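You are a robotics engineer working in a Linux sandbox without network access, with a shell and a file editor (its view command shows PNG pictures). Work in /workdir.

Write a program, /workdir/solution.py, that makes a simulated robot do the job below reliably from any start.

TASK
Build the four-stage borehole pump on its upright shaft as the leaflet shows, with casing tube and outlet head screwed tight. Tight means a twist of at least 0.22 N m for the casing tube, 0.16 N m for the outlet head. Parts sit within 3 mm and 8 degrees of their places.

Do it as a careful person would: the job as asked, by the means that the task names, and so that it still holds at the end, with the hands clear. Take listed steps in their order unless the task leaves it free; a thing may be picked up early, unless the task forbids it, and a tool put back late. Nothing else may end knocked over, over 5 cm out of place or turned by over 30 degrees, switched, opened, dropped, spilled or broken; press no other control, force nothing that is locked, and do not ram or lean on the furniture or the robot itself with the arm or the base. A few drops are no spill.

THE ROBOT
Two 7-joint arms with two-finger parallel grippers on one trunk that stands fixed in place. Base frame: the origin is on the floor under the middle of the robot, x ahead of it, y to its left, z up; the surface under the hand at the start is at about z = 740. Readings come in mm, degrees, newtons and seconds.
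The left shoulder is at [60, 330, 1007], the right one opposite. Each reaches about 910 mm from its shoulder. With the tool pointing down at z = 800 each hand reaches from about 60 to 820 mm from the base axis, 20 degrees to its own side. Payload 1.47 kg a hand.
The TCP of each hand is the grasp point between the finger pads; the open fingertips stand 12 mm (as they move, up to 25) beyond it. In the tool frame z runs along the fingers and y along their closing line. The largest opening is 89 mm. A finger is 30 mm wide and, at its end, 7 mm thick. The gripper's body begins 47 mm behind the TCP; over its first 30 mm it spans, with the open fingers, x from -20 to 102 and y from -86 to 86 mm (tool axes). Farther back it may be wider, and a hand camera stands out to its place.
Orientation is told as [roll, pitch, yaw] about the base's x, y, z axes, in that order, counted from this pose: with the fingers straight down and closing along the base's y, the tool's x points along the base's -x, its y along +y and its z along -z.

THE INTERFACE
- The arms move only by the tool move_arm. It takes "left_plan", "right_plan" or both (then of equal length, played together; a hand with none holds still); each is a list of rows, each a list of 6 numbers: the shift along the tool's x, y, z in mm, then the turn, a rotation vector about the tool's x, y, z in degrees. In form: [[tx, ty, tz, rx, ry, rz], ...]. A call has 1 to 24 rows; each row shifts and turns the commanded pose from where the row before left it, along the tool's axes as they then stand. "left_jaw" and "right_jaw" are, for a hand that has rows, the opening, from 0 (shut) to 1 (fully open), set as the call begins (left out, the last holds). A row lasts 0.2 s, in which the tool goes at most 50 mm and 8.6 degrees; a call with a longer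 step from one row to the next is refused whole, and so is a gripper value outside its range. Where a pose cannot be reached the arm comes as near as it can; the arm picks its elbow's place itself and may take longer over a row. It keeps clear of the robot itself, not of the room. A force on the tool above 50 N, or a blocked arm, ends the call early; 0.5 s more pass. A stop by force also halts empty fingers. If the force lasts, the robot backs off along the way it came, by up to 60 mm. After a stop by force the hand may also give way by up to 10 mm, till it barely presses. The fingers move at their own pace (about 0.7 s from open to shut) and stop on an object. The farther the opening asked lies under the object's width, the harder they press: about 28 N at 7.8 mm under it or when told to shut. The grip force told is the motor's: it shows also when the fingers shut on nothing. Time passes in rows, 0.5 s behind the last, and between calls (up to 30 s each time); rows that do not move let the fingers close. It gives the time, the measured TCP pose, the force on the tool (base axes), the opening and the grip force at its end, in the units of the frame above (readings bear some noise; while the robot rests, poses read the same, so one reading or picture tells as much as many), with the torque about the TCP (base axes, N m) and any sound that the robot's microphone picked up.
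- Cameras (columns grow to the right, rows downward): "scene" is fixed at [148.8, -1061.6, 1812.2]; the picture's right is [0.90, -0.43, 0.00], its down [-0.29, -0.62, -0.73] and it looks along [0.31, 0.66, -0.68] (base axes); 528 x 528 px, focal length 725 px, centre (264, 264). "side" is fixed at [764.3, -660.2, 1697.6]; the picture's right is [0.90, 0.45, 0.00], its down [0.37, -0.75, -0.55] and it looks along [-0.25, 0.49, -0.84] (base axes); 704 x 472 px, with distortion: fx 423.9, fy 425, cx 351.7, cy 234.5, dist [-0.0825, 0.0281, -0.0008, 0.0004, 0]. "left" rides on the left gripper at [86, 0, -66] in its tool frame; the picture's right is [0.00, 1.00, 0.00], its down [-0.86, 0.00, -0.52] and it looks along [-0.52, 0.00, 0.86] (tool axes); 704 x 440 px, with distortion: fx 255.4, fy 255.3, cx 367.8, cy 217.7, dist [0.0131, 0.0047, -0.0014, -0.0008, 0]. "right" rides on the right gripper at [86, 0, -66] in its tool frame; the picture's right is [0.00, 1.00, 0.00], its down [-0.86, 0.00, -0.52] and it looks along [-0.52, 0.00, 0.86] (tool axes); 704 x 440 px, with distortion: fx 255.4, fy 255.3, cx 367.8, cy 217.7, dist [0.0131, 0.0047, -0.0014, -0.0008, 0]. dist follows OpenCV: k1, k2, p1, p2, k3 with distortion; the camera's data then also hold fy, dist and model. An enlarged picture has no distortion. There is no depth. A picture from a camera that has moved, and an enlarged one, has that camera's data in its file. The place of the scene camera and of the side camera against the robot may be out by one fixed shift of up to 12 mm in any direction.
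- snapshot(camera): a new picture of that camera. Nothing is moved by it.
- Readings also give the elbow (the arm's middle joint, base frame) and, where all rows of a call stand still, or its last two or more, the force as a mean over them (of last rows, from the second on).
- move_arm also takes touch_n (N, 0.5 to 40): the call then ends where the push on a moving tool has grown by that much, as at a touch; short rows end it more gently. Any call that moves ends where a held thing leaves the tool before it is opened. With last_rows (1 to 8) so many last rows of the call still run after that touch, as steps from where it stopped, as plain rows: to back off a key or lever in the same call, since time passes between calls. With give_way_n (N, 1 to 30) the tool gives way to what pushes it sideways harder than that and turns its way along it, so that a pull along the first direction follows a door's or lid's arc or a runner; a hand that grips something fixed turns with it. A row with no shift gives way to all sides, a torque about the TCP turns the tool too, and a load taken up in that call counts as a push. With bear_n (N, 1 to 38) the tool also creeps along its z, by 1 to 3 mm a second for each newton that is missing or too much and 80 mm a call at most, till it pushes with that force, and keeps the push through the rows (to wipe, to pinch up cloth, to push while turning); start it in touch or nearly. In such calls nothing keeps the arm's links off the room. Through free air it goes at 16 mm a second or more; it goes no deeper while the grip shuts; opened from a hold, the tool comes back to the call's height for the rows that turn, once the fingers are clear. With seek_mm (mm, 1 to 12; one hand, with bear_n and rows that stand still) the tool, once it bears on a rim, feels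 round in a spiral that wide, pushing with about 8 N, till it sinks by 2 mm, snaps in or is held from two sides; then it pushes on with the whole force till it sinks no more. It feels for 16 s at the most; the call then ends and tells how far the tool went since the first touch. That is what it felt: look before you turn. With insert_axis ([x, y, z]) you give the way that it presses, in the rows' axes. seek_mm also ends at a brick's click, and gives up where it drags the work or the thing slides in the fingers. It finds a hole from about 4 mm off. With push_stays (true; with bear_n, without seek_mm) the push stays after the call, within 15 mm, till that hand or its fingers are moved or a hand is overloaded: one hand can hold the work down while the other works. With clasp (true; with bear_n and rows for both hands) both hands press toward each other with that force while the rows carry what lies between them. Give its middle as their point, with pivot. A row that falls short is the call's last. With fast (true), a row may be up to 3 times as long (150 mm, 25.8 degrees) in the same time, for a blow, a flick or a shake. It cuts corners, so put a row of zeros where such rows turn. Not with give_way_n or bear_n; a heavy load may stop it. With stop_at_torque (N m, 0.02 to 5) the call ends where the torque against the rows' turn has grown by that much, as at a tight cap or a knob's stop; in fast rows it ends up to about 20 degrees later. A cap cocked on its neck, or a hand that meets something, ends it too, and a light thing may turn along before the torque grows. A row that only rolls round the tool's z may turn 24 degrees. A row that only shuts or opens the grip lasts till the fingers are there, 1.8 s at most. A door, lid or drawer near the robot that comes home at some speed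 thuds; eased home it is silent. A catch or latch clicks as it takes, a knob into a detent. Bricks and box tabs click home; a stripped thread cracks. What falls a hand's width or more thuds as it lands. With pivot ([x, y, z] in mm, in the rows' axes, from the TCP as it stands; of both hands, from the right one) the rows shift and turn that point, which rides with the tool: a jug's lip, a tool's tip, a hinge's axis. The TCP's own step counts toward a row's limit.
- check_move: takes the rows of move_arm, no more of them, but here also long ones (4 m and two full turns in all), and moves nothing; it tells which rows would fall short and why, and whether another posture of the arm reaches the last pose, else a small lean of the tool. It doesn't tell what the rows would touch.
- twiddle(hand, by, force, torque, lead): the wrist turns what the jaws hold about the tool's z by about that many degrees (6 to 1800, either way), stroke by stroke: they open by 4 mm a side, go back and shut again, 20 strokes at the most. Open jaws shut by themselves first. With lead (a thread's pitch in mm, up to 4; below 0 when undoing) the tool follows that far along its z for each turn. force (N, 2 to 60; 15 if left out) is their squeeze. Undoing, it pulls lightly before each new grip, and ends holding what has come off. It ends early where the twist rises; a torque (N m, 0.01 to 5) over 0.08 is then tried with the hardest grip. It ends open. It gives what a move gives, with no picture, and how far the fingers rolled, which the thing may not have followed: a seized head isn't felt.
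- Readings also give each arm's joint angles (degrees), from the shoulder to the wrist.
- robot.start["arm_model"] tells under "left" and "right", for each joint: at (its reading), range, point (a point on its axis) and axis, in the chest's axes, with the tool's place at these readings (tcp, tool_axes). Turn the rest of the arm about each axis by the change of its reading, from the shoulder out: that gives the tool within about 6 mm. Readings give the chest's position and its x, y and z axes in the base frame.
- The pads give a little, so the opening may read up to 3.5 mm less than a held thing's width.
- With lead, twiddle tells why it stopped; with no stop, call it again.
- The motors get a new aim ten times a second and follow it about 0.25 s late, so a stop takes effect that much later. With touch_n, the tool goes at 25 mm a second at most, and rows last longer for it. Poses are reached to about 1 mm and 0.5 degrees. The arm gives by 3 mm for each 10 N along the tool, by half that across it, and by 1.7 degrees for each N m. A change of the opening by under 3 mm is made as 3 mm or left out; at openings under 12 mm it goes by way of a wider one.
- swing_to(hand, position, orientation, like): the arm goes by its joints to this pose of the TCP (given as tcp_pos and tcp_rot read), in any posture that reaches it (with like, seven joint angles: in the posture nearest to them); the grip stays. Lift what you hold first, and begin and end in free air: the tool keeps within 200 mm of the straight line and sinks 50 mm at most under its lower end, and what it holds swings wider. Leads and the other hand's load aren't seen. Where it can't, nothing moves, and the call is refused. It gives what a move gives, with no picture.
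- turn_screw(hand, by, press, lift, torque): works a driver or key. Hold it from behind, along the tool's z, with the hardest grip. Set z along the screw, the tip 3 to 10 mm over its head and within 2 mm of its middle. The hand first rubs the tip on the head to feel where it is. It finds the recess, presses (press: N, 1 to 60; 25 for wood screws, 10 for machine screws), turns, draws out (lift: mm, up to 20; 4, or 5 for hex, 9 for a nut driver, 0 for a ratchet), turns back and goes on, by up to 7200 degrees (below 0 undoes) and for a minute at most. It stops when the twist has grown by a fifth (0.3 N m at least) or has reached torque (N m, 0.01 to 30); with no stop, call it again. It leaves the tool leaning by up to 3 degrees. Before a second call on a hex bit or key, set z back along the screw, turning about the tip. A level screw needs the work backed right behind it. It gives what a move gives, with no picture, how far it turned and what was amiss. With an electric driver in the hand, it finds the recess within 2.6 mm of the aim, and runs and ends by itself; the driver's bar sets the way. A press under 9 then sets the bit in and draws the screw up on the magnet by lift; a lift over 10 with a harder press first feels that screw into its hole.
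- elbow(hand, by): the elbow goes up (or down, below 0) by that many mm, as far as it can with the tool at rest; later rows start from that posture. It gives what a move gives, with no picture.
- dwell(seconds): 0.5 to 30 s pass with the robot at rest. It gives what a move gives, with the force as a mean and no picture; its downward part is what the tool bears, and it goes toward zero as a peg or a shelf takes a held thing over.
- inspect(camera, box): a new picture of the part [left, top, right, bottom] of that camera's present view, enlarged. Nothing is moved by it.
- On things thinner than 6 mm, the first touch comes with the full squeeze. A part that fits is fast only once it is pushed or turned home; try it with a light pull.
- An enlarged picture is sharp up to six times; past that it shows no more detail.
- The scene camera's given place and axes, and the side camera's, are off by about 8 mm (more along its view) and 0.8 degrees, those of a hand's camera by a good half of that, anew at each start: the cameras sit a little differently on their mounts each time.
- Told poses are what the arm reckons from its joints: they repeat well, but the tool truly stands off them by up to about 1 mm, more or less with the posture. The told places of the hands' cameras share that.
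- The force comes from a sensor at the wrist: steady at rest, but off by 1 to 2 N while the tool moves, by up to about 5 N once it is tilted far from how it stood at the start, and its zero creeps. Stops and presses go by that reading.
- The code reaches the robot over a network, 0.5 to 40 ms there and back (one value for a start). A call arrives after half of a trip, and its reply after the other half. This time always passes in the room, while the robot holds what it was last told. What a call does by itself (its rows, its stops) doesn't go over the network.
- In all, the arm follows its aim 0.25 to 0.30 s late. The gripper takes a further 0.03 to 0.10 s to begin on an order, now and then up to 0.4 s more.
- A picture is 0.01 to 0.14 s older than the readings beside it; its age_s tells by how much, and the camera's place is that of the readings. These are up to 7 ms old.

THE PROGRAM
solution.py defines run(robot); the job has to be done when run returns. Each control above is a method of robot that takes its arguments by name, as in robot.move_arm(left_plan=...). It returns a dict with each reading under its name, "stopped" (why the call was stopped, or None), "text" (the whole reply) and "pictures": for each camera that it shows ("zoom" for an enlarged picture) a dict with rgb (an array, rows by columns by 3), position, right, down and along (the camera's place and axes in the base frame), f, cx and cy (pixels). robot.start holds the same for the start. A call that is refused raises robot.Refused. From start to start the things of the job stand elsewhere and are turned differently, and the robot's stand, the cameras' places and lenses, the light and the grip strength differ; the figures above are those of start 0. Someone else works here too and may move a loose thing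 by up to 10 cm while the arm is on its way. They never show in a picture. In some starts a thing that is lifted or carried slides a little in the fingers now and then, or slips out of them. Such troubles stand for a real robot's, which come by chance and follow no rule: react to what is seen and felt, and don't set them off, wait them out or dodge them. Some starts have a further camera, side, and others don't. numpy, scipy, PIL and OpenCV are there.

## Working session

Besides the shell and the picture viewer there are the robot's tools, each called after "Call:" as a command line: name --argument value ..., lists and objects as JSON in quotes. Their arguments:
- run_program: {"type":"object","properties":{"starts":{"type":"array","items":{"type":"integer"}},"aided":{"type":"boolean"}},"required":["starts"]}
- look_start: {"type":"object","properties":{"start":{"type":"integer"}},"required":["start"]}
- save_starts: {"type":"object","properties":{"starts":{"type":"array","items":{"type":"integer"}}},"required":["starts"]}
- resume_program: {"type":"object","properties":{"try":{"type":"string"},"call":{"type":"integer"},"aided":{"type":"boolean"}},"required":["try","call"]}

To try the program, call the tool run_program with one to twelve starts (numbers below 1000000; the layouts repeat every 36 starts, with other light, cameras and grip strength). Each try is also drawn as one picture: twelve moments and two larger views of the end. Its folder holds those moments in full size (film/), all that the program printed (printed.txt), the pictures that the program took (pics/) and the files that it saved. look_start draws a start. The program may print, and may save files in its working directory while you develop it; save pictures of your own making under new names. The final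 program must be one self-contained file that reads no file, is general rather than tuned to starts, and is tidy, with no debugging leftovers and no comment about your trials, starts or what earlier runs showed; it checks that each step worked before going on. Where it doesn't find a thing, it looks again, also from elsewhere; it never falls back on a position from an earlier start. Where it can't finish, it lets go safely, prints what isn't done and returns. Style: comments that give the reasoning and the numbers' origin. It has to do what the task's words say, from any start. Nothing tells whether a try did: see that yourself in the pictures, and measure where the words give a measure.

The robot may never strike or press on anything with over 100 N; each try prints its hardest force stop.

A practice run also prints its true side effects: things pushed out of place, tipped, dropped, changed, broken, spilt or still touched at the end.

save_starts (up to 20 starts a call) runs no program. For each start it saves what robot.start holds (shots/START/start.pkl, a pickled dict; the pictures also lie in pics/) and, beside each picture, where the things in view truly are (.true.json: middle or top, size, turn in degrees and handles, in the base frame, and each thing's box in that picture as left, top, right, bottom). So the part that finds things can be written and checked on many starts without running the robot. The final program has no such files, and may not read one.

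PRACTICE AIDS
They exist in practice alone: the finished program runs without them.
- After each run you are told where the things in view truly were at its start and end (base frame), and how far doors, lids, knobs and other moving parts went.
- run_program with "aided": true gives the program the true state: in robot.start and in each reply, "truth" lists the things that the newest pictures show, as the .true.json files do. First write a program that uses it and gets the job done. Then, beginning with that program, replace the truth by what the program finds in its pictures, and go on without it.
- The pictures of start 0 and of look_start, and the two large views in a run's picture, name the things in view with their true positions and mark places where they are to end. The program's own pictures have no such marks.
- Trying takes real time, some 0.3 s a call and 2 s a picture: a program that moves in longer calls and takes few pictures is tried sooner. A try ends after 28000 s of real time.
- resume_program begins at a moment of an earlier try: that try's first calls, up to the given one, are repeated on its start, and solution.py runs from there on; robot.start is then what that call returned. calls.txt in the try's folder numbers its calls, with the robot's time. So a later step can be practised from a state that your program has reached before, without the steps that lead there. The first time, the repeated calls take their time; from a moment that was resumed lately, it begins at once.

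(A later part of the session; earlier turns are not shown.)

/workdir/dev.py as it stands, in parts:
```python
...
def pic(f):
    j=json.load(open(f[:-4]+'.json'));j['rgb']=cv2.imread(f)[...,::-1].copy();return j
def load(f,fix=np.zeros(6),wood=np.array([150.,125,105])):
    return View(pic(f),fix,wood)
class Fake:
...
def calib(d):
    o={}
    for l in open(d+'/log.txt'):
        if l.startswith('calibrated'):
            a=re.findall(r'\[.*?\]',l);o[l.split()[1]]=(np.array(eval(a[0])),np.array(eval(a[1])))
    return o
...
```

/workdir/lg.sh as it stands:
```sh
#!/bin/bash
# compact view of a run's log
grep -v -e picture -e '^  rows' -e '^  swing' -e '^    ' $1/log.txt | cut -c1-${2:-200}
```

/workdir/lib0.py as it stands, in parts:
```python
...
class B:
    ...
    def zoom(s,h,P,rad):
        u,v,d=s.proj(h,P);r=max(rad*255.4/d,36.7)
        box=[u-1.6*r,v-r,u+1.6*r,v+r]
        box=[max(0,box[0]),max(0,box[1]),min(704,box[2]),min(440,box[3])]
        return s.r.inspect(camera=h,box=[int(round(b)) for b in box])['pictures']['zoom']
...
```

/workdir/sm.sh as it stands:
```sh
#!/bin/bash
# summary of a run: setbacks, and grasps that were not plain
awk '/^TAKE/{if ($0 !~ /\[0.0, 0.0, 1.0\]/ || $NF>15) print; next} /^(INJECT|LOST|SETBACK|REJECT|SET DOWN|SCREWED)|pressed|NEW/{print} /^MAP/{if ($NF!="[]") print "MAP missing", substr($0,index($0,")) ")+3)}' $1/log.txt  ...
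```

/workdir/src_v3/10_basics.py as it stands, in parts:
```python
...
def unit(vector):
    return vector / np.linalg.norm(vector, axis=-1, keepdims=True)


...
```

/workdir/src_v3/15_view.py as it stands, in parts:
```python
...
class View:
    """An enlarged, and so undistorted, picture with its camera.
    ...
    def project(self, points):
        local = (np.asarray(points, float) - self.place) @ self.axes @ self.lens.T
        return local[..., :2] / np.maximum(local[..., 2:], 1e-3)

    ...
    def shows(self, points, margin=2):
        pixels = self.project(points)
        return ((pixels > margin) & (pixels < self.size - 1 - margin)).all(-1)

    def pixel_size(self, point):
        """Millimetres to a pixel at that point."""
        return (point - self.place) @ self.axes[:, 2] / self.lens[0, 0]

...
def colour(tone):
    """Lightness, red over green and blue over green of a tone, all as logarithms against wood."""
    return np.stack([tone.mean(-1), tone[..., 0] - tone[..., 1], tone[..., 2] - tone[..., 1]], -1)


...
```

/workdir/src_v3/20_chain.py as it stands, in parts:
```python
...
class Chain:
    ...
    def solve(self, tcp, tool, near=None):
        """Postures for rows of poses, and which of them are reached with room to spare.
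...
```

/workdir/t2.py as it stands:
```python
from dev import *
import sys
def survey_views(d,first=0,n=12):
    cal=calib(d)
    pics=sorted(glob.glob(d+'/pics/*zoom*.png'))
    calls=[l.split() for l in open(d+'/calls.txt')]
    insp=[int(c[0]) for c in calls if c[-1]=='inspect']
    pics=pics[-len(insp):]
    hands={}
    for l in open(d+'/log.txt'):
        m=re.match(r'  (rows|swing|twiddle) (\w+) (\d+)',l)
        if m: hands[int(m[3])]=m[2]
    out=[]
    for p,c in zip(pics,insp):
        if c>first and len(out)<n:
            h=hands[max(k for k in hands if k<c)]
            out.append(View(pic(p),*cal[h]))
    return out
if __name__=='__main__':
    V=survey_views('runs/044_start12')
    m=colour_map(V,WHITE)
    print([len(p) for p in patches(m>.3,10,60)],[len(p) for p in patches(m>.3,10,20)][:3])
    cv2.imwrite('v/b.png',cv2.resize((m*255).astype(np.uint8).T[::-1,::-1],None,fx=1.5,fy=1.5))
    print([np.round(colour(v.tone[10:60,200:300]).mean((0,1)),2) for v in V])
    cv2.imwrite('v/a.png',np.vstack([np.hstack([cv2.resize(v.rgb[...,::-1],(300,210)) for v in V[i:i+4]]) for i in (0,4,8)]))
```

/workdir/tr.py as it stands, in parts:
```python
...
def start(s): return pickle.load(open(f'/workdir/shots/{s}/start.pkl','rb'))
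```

Call:
run_program --starts '[14,15,3,7]'

```text
start 14: the program ran to its end; ended at 1112 s after 639 calls; force stops 0; side effects: none; picture: runs/053_start14/film.png
truly, at the start (base frame, mm): strainer ring middle [588.0, 410.0, 753.0], turned -34.0 degrees; thrust spacer middle [672.0, -74.0, 746.0], turned -134.0 degrees; stage cup middle [325.0, 183.0, 748.0], turned 163.0 degrees; stage impeller middle [745.0, 61.0, 750.0], turned -109.0 degrees; stage diffuser middle [478.0, -61.0, 746.0], turned 122.0 degrees; stage cup middle [618.0, 118.0, 748.0], turned -65.0 degrees; stage impeller middle [445.0, -294.0, 750.0], turned 96.0 degrees; stage diffuser middle [683.0, -393.0, 746.0], turned 147.0 degrees; stage cup middle [691.0, 257.0, 748.0], turned -38.0 degrees; stage impeller middle [528.0, -341.0, 750.0], turned -175.0 degrees; stage diffuser middle [444.0, -169.0, 746.0], turned 53.0 degrees; stage cup middle [581.0, 239.0, 748.0], turned 146.0 degrees; stage impeller middle [563.0, -222.0, 750.0], turned -2.0 degrees; stage diffuser middle [730.0, -225.0, 746.0], turned -129.0 degrees; bearing sleeve middle [496.0, 68.0, 745.0], turned 161.0 degrees; bearing spider middle [700.0, -137.0, 749.0], turned -173.0 degrees
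truly, at the end (base frame, mm): strainer ring middle [565.0, -11.0, 775.0], turned -74.0 degrees; thrust spacer middle [565.0, -10.0, 794.0], turned -134.0 degrees; stage cup middle [325.0, 183.0, 748.0], turned 163.0 degrees; stage impeller middle [685.0, 24.0, 750.0], turned -107.0 degrees; stage diffuser middle [527.0, 120.0, 752.0], turned 156.0 degrees; stage cup middle [616.0, 112.0, 748.0], turned -60.0 degrees; stage impeller middle [565.0, -10.0, 812.0], turned 91.0 degrees; stage diffuser middle [528.0, -102.0, 746.0], turned 104.0 degrees; stage cup middle [566.0, -11.0, 827.0], turned -68.0 degrees; stage impeller middle [528.0, -341.0, 750.0], turned -175.0 degrees; stage diffuser middle [553.0, 86.0, 746.0], turned -59.0 degrees; stage cup middle [565.0, -10.0, 805.0], turned 127.0 degrees; stage impeller middle [565.0, -10.0, 834.0], turned 30.0 degrees; stage diffuser middle [566.0, -11.0, 816.0], turned -100.0 degrees; bearing sleeve middle [496.0, 68.0, 745.0], turned 161.0 degrees; bearing spider middle [700.0, -137.0, 749.0], turned -173.0 degrees
fit the stage impeller: it slipped out of the fingers
fit the stage impeller: it slipped out of the fingers
fit the stage cup: it slipped out of the fingers
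fit the stage cup: it slipped out of the fingers
fit the stage diffuser: it slipped out of the fingers
fit the stage diffuser: it slipped out of the fingers
fit the stage diffuser: it slipped out of the fingers
fit the stage diffuser: it slipped out of the fingers
fit the stage diffuser: it slipped out of the fingers
fit the stage diffuser: it is not in its place
fit the stage diffuser: it is not in its place
Not done: fit the stage diffuser, fit the stage cup, fit the stage impeller, fit the stage diffuser, fit the stage cup, fit the stage impeller, fit the stage diffuser, fit the bearing sleeve, fit the bearing spider, fit the valve seat, fit the poppet, fit the casing tube, tighten the casing tube, fit the outlet head, tighten the outlet head

start 15: the program ran to its end; ended at 788 s after 410 calls; force stops 0; side effects: none; picture: runs/053_start15/film.png
truly, at the start (base frame, mm): strainer ring middle [763.0, -9.0, 753.0], turned 35.0 degrees; thrust spacer middle [502.0, -243.0, 746.0], turned 31.0 degrees; stage cup middle [510.0, 153.0, 748.0], turned -168.0 degrees; stage impeller middle [388.0, 19.0, 750.0], turned -33.0 degrees; stage diffuser middle [756.0, -104.0, 746.0], turned -153.0 degrees; stage cup middle [442.0, -94.0, 748.0], turned -25.0 degrees; stage impeller middle [741.0, -225.0, 750.0], turned -120.0 degrees; stage diffuser middle [640.0, -247.0, 746.0], turned 125.0 degrees; stage cup middle [696.0, 109.0, 748.0], turned -160.0 degrees; stage impeller middle [323.0, -212.0, 750.0], turned -22.0 degrees; stage diffuser middle [532.0, -509.0, 746.0], turned 97.0 degrees; stage cup middle [556.0, 229.0, 748.0], turned 94.0 degrees; stage impeller middle [402.0, -321.0, 750.0], turned 45.0 degrees; stage diffuser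 middle [572.0, -383.0, 746.0], turned 69.0 degrees; bearing sleeve middle [787.0, 154.0, 745.0], turned -168.0 degrees; bearing spider middle [598.0, 43.0, 749.0], turned 55.0 degrees
truly, at the end (base frame, mm): strainer ring middle [566.0, -110.0, 775.0], turned 36.0 degrees; thrust spacer middle [739.0, -366.0, 748.0], turned 161.0 degrees; stage cup middle [510.0, 153.0, 748.0], turned -168.0 degrees; stage impeller middle [388.0, 19.0, 750.0], turned -33.0 degrees; stage diffuser middle [756.0, -104.0, 746.0], turned -153.0 degrees; stage cup middle [442.0, -94.0, 748.0], turned -25.0 degrees; stage impeller middle [741.0, -225.0, 750.0], turned -120.0 degrees; stage diffuser middle [640.0, -247.0, 746.0], turned 125.0 degrees; stage cup middle [696.0, 109.0, 748.0], turned -160.0 degrees; stage impeller middle [323.0, -212.0, 750.0], turned -22.0 degrees; stage diffuser middle [532.0, -509.0, 746.0], turned 97.0 degrees; stage cup middle [556.0, 229.0, 748.0], turned 94.0 degrees; stage impeller middle [402.0, -321.0, 750.0], turned 45.0 degrees; stage diffuser middle [572.0, -383.0, 746.0], turned 69.0 degrees; bearing sleeve middle [787.0, 154.0, 745.0], turned -168.0 degrees; bearing spider middle [598.0, 43.0, 749.0], turned 55.0 degrees
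fit the thrust spacer: it slipped out of the fingers
fit the thrust spacer: it is not where it was
fit the thrust spacer: it is not in its place
fit the thrust spacer: it is not where it was
fit the thrust spacer: it is not where it was
fit the thrust spacer: it is not where it was
fit the thrust spacer: it is not where it was
Not done: fit the thrust spacer, fit the stage cup, fit the stage impeller, fit the stage diffuser, fit the stage cup, fit the stage impeller, fit the stage diffuser, fit the stage cup, fit the stage impeller, fit the stage diffuser, fit the stage cup, fit the stage impeller, fit the stage diffuser, fit the bearing sleeve, fit the bearing spider, fit the valve seat, fit the poppet, fit the casing tube, tighten the casing tube, fit the outlet head, tighten the outlet head

start 3: the program ran to its end; ended at 2072 s after 1297 calls; force stops 0; side effects: bore head is still touched; picture: runs/053_start3/film.png
truly, at the start (base frame, mm): strainer ring middle [351.0, 223.0, 753.0], turned -139.0 degrees; thrust spacer middle [496.0, 77.0, 746.0], turned -161.0 degrees; stage cup middle [765.0, 254.0, 748.0], turned 66.0 degrees; stage impeller middle [480.0, -34.0, 750.0], turned 76.0 degrees; stage diffuser middle [529.0, -113.0, 746.0], turned 26.0 degrees; stage cup middle [534.0, 435.0, 748.0], turned 6.0 degrees; stage impeller middle [870.0, -147.0, 750.0], turned 151.0 degrees; stage diffuser middle [382.0, -206.0, 746.0], turned -86.0 degrees; stage cup middle [429.0, 107.0, 748.0], turned 34.0 degrees; stage impeller middle [320.0, 17.0, 750.0], turned 147.0 degrees; stage diffuser middle [596.0, -3.0, 746.0], turned -131.0 degrees; stage cup middle [641.0, 245.0, 748.0], turned -52.0 degrees; stage impeller middle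 [401.0, 1.0, 750.0], turned 52.0 degrees; stage diffuser middle [817.0, -257.0, 746.0], turned 136.0 degrees; bearing sleeve middle [737.0, 155.0, 745.0], turned -37.0 degrees; bearing spider middle [667.0, 104.0, 749.0], turned -68.0 degrees
truly, at the end (base frame, mm): strainer ring middle [564.0, 90.0, 775.0], turned -160.0 degrees; thrust spacer middle [566.0, 90.0, 794.0], turned 179.0 degrees; stage cup middle [566.0, 90.0, 805.0], turned 43.0 degrees; stage impeller middle [565.0, 90.0, 811.0], turned 89.0 degrees; stage diffuser middle [565.0, 90.0, 860.0], turned 43.0 degrees; stage cup middle [566.0, 90.0, 849.0], turned -13.0 degrees; stage impeller middle [565.0, 90.0, 833.0], turned -150.0 degrees; stage diffuser middle [565.0, 90.0, 838.0], turned -56.0 degrees; stage cup middle [565.0, 90.0, 871.0], turned -172.0 degrees; stage impeller middle [565.0, 90.0, 877.0], turned 150.0 degrees; stage diffuser middle [565.0, 90.0, 881.0], turned -37.0 degrees; stage cup middle [565.0, 90.0, 827.0], turned -67.0 degrees; stage impeller middle [565.0, 90.0, 855.0], turned 30.0 degrees; stage diffuser middle [565.0, 90.0, 816.0], turned 156.0 degrees; bearing sleeve middle [565.0, 90.0, 893.0], turned -88.0 degrees; bearing spider middle [565.0, 90.0, 894.0], turned -29.0 degrees
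fit the strainer ring: the arm does not reach
fit the stage cup: it slipped out of the fingers
fit the stage cup: it slipped out of the fingers
fit the stage cup: it slipped out of the fingers
fit the stage cup: it slipped out of the fingers
fit the stage diffuser: it slipped out of the fingers
fit the stage diffuser: it slipped out of the fingers
fit the stage diffuser: it slipped out of the fingers
fit the bearing sleeve: it slipped out of the fingers
fit the casing tube: it slipped out of the fingers
fit the casing tube: it slipped out of the fingers
fit the casing tube: it slipped out of the fingers
fit the outlet head: it slipped out of the fingers
fit the outlet head: it slipped out of the fingers
fit the outlet head: it is not in its place
fit the outlet head: it is not in its place
fit the outlet head: it is not in its place
fit the outlet head: it is not in its place
fit the outlet head: it is not in its place
Not done: fit the outlet head, tighten the outlet head

start 7: the program ran to its end; ended at 1670 s after 812 calls; force stops 0; side effects: none; picture: runs/053_start7/film.png
truly, at the start (base frame, mm): strainer ring middle [747.0, 45.0, 753.0], turned 17.0 degrees; thrust spacer middle [496.0, 146.0, 746.0], turned 154.0 degrees; stage cup middle [583.0, 192.0, 748.0], turned -61.0 degrees; stage impeller middle [766.0, -381.0, 750.0], turned -140.0 degrees; stage diffuser middle [340.0, -277.0, 746.0], turned 53.0 degrees; stage cup middle [356.0, 101.0, 748.0], turned -4.0 degrees; stage impeller middle [400.0, -20.0, 750.0], turned 97.0 degrees; stage diffuser middle [599.0, -444.0, 746.0], turned 25.0 degrees; stage cup middle [706.0, 288.0, 748.0], turned 23.0 degrees; stage impeller middle [497.0, -172.0, 750.0], turned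 81.0 degrees; stage diffuser middle [648.0, 77.0, 746.0], turned 87.0 degrees; stage cup middle [480.0, 315.0, 748.0], turned -61.0 degrees; stage impeller middle [387.0, -148.0, 750.0], turned 63.0 degrees; stage diffuser middle [661.0, -57.0, 746.0], turned 26.0 degrees; bearing sleeve middle [459.0, -25.0, 745.0], turned 155.0 degrees; bearing spider middle [688.0, 164.0, 749.0], turned 115.0 degrees
truly, at the end (base frame, mm): strainer ring middle [565.0, -9.0, 775.0], turned 36.0 degrees; thrust spacer middle [566.0, -10.0, 794.0], turned 144.0 degrees; stage cup middle [565.0, -10.0, 849.0], turned -79.0 degrees; stage impeller middle [565.0, -10.0, 811.0], turned -89.0 degrees; stage diffuser middle [565.0, -10.0, 838.0], turned 83.0 degrees; stage cup middle [565.0, -10.0, 871.0], turned -34.0 degrees; stage impeller middle [565.0, -10.0, 877.0], turned 150.0 degrees; stage diffuser middle [565.0, -10.0, 860.0], turned 35.0 degrees; stage cup middle [565.0, -10.0, 827.0], turned -7.0 degrees; stage impeller middle [565.0, -10.0, 833.0], turned 90.0 degrees; stage diffuser middle [565.0, -10.0, 816.0], turned 100.0 degrees; stage cup middle [565.0, -10.0, 805.0], turned -59.0 degrees; stage impeller middle [565.0, -10.0, 855.0], turned 90.0 degrees; stage diffuser middle [565.0, -10.0, 882.0], turned -14.0 degrees; bearing sleeve middle [565.0, -10.0, 893.0], turned 157.0 degrees; bearing spider middle [565.0, -10.0, 894.0], turned 106.0 degrees
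fit the stage cup: it slipped out of the fingers
fit the stage diffuser: it slipped out of the fingers
fit the stage diffuser: it slipped out of the fingers
fit the stage cup: it slipped out of the fingers
fit the stage cup: it slipped out of the fingers
fit the stage impeller: it slipped out of the fingers
The head finds no thread, so the tube is upside down
fit the outlet head: it slipped out of the fingers
fit the outlet head: it slipped out of the fingers
The pump is built; casing tube and outlet head are tight.
```

```bash
cd /workdir; ./sm.sh runs/053_start14 | tail -24; echo; ./lg.sh runs/053_start15 150 | grep -v leaflet | awk '/INJECT|LOST/{p=1} p' | head -24; echo; ./sm.sh runs/053_start3 | tail -22 | head -14; grep -B8 -m1 "does not reach" runs/053_start3/log.txt | grep -v picture | cut -c1-200
```

```text
LOST left [565.8, 15.6, 940.9] 0.0
SETBACK fit the stage diffuser it slipped out of the fingers
INJECT stage diffuser [683.7, -392.74, 881.56]
LOST right [681.2, -386.7, 912.6] 0.0
SETBACK fit the stage diffuser it slipped out of the fingers
INJECT stage diffuser [565.42, -31.91, 910.35]
LOST right [565.1, -38.5, 940.6] 0.0
SETBACK fit the stage diffuser it slipped out of the fingers
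INJECT stage diffuser [544.42, -16.74, 910.47]
LOST right [535.8, -18.8, 940.4] 0.0
SETBACK fit the stage diffuser it slipped out of the fingers
TAKE stage diffuser [475.41, -41.8] [0, 0, -1] left h 30.0 lean 62.0 70 36.78
SET DOWN stage diffuser 31.75 [580, 220] 75.0 [-0.49, -0.84, 0.26]
INJECT stage diffuser [530.41, 105.28, 797.96]
LOST left [537.7, 117.2, 843.6] 0.0
SETBACK fit the stage diffuser it slipped out of the fingers
MAP missing ['stage diffuser']
MAP missing ['stage diffuser']
  pressed stage diffuser True -8.35
SETBACK fit the stage diffuser it is not in its place
MAP missing ['stage diffuser']
MAP missing ['stage diffuser']
  pressed stage diffuser True -8.35
SETBACK fit the stage diffuser it is not in its place

INJECT thrust spacer [511.53, -211.99, 915.69]
  EVENT 100.7 [503.6, -214.1, 946.9]  ['heard: thud']
LOST left [503.6, -214.1, 946.9] 0.0
SETBACK fit the thrust spacer it slipped out of the fingers
  lying thrust spacer 8
  lying casing tube 9 [736.33, -519.52, 11.81, 0.75] [320.38, 558.79, 89.91, 0.32] [352.0, 86.43, 76.95, 0.2] [330.3, 61.59, 100.96, 0.15] [364.62, -4
MAP [565.0, -110.26, 740.0] (array([827.17, -59.57, 740.  ]), np.float64(1.0)) ['thrust spacer']
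  lying casing tube 5 [736.08, -519.51, 11.9, 0.77] [320.07, 558.86, 89.72, 0.27]
MAP [565.0, -110.26, 740.0] (array([827.1 , -55.57, 740.  ]), np.float64(1.0)) []
TAKE thrust spacer [736.5, -365.59, 740.0] [0.0, 0.0, 1.0] right heading 225.0 lean 4.0 32.5 8.72
  located [3.11, 0.37, 0.0] 0.34 False
SETBACK fit the thrust spacer it is not where it was
  lying thrust spacer 8
  lying casing tube 11 [736.15, -519.3, 11.76, 0.74] [319.54, 558.44, 89.95, 0.31] [329.51, 65.14, 100.77, 0.15] [492.66, 431.49, 91.13, 0.13] [359.61
MAP [565.0, -110.26, 740.0] (array([828.17, -59.56, 740.  ]), np.float64(1.0)) ['thrust spacer']
  lying thrust spacer 5
  lying casing tube 6 [736.28, -519.5, 11.76, 0.76] [319.39, 558.58, 90.05, 0.27] [316.28, 420.37, 95.58, 0.07]
MAP [565.0, -110.26, 740.0] (array([827.13, -57.57, 740.  ]), np.float64(1.0)) ['thrust spacer']
  axis left [-0.59, -0.59, 0.0] 30.0 0.98
  pressed thrust spacer True -11.73
SETBACK fit the thrust spacer it is not in its place
  lying thrust spacer 8
  lying casing tube 6 [735.67, -519.16, 11.9, 0.73] [320.34, 559.3, 89.91, 0.32] [365.14, 435.37, -1.53, 0.09]
MAP [565.0, -110.26, 740.0] (array([827.54, -58.78, 740.  ]), np.float64(0.5)) ['thrust spacer']

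LOST right [529.7, 60.3, 995.3] 0.0
SETBACK fit the outlet head it slipped out of the fingers
MAP missing ['outlet head']
MAP missing ['outlet head']
  pressed outlet head False -22.23
SETBACK fit the outlet head it is not in its place
MAP missing ['outlet head']
MAP missing ['outlet head']
  pressed outlet head False -22.83
SETBACK fit the outlet head it is not in its place
MAP missing ['outlet head']
MAP missing ['outlet head']
  pressed outlet head False -22.13
SETBACK fit the outlet head it is not in its place
  located [0.05, 0.05, 0.0] 0.93 True
  rows right 41 75.5 1 {} tcp [343.8, 222.4, 862.1] err [0.31, -0.65, 81.28] j [91, 32, -20, 102, -47, 45, 109] F [0.3, 0.1, 0.2] w 74.8  
  rows right 42 76.5 2 {} tcp [343.8, 222.4, 862.1] err [0.31, -0.65, 81.28] j [91, 32, -20, 102, -47, 45, 109] F [0.2, 0.2, 0.1] w 74.8  
  rows right 43 77.2 3 {} tcp [343.8, 222.5, 862.1] err [0.31, -0.55, 81.28] j [91, 32, -20, 102, -47, 45, 109] F [0.2, 0.2, 0.2] w 74.8  
  rows right 44 78.2 2 {} tcp [343.8, 222.4, 862.1] err [0.31, -0.65, 81.28] j [91, 32, -20, 102, -47, 45, 109] F [0.4, 0.0, 0.2] w 74.8  
  rows right 45 78.9 3 {} tcp [343.8, 222.5, 862.1] err [0.31, -0.55, 81.28] j [91, 32, -20, 102, -47, 45, 109] F [0.3, 0.1, 0.2] w 74.8  
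  rows right 46 79.8 2 {} tcp [343.8, 222.4, 862.1] err [0.31, -0.65, 81.28] j [91, 32, -20, 102, -47, 45, 109] F [0.3, 0.2, 0.2] w 74.8  
SETBACK fit the strainer ring the arm does not reach
```

```bash
cd /workdir; cat > t10.py <<'EOF'
"""crops of the last survey pictures round a place"""
from t2 import *
import sys
d=sys.argv[1];p=np.array([float(sys.argv[2]),float(sys.argv[3]),748]);n=int(sys.argv[4]) if len(sys.argv)>4 else 24
ims=[]
for f in sorted(glob.glob(d+'/pics/*zoom.png'),key=lambda f:int(os.path.basename(f).split('_')[0]))[-n:]:
    v=load(f)
    if v.shows(p,15):
        c=v.project(p);h=int(55/v.pixel_size(p));M=np.array([[100/h,0,100-c[0]*100/h],[0,100/h,100-c[1]*100/h]])
        ims.append(cv2.warpAffine(v.rgb[...,::-1],M,(200,200),flags=cv2.INTER_CUBIC))
ims=(ims+[ims[0]*0]*6)[:6];cv2.imwrite(sys.argv[5] if len(sys.argv)>5 else 'v/a.png',np.hstack(ims))
EOF
python t10.py runs/053_start14 527 120 28 v/b.png; python t10.py runs/053_start15 739 -366 30 v/c.png; python -c "
import cv2,numpy as np
cv2.imwrite('/workdir/v/a.png',np.vstack([cv2.imread('/workdir/v/b.png'),cv2.imread('/workdir/v/c.png')]))"; ./sm.sh runs/053_start3 | grep -A2 -B1 "INJECT outlet" | head; grep -A12 -m1 "^TAKE" runs/053_start3/log.txt | grep -v picture | cut -c1-190 | head -9
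```

```text
SCREWED casing tube 1072.0 
INJECT outlet head [655.75, -158.26, 875.92]
LOST left [649.1, -159.5, 932.5] 0.0
SETBACK fit the outlet head it slipped out of the fingers
INJECT outlet head [538.18, 58.45, 940.44]
LOST right [529.7, 60.3, 995.3] 0.0
SETBACK fit the outlet head it slipped out of the fingers
TAKE strainer ring [352.5, 222.86, 740.0] [0.0, 0.0, 1.0] right heading 0.0 lean 44.0 75 1.23
  swing left 29 65.0 0.2 tcp [380.0, 450.2, 1100.3] err [0.0, 0.2, 0.3] j [-21, -39, 0, 133, 0, 70, -1] F [0.2, -0.1, 0.2] w 88.8  
  swing right 30 68.0 2.11 tcp [346.3, 223.1, 957.7] err [-0.25, 0.24, -0.12] j [92, 24, -20, 99, -44, 54, 99] F [0.4, 0.2, -0.1] w 88.8  
  located [-3.11, 0.15, 0.0] 0.97 True
  rows right 33 69.7 3 {'right_jaw': 0.8445945945945946} tcp [343.9, 222.3, 862.8] err [0.46, -0.71, 6.98] j [92, 32, -21, 102, -47, 45, 109] F [0.2, 0.2, 0.4] w 74.8  
  rows right 34 70.6 2 {} tcp [343.8, 222.4, 863.1] err [0.36, -0.61, 7.28] j [91, 32, -20, 102, -47, 45, 109] F [0.4, 0.2, 0.2] w 74.8  
  rows right 35 71.3 1 {'right_jaw': 0.8445945945945946} tcp [343.8, 222.4, 862.0] err [0.36, -0.61, 6.18] j [91, 32, -20, 102, -47, 45, 109] F [0.3, 0.0, 0.1] w 74.8  
  rows right 36 72.3 2 {} tcp [343.8, 222.5, 862.1] err [0.36, -0.51, 6.28] j [91, 32, -20, 102, -47, 45, 109] F [0.3, 0.0, 0.1] w 74.8  
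  rows right 37 73.0 1 {'right_jaw': 0.8445945945945946} tcp [343.8, 222.4, 862.1] err [0.36, -0.61, 6.28] j [91, 32, -20, 102, -47, 45, 109] F [0.3, 0.0, 0.3] w 74.8  
```

View /workdir/v/a.png

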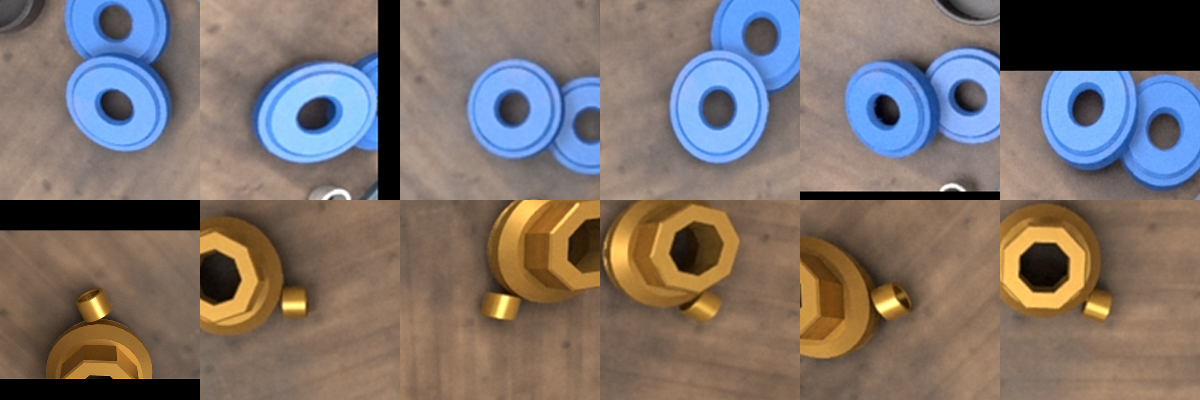

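```bash
cd /workdir; python - <<'EOF'
from dev import *
cal=calib('runs/051_start8')
def ray(f,h,px):
    j=pic(f);K_=np.array([[j['f'],0,j['cx']-.5],[0,j['fy'],j['cy']-.5],[0,0,1]])
    u=cv2.undistortPoints(np.array([[px]],float),K_,np.array(j['dist']))[0,0]
    v=View(j,*cal[h]);return v.place,unit(v.axes@[*u,1])
def tri(a,b):
    A=sum(np.eye(3)-np.outer(d,d) for p,d in (a,b));B=sum((np.eye(3)-np.outer(d,d))@p for p,d in (a,b));x=np.linalg.solve(A,B)
    return x,[np.linalg.norm(np.cross(x-p,d)) for p,d in (a,b)]
s=704/660;L='runs/052_start8/pics/430_left.png';R='runs/052_start8/pics/431_right.png'
def on(r,z): return r[0]+r[1]*(z-r[0][2])/r[1][2]
print('corner right top',tri(ray(L,'left',(602*s,180*s)),ray(R,'right',(383*s,253*s))))
print('corner left top',tri(ray(L,'left',(129*s,187*s)),ray(R,'right',(8*s,392*s))))
print('flange',tri(ray(L,'left',(520*s,226*s)),ray(R,'right',(343*s,323*s))))
for n,p in dict(edge=(350,169),platefront=(350,184),back=(350,294),tube=(328,231)).items(): print(n,on(ray(L,'left',np.array(p)*s),740 if n!='tube' else 770))
v=View(pic(L),*cal['left']);print(colour(v.tone[int(215*s),int(420*s)]),colour(v.tone[int(260*s),int(260*s)]))
a=cv2.imread(L)[150:340,120:670];b=cv2.imread(R)[230:440,0:550];cv2.imwrite('v/a.png',cv2.resize(np.vstack([a,b]),None,fx=2,fy=2,interpolation=cv2.INTER_CUBIC))
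print(Fake(0).start['arm_model']['left']['point'][:2], Fake(8).start['chest position'], [np.round(Fake(n).start['chest position'],0).tolist() for n in range(0,20,3)])
EOF
```

```text
corner right top (array([ 168.97, -468.76,  723.18]), [np.float64(12.427888555936905), np.float64(12.427888555936887)])
corner left top (array([160.56, 463.79, 738.36]), [np.float64(0.1185144488722098), np.float64(0.11851444887219792)])
flange (array([  62.32, -330.57,  745.44]), [np.float64(0.8371338696970543), np.float64(0.8371338696970848)])
edge [193.33  31.02 740.  ]
platefront [162.5   31.06 740.  ]
back [-135.07   31.4   740.  ]
tube [ 72.68  76.65 770.  ]
[-0.62 -0.09  0.13] [-0.2  -0.11  0.11]
[[60.0, 330.0, 0.0], [60.0, 330.0, 0.0]] [-0.0, -0.0, 1007.1] [[0.0, 0.0, 1007.0], [0.0, -0.0, 1007.0], [0.0, -0.0, 1007.0], [-0.0, -0.0, 1007.0], [-0.0, 0.0, 1007.0], [-0.0, 0.0, 1007.0], [0.0, -0.0, 1007.0]]
```

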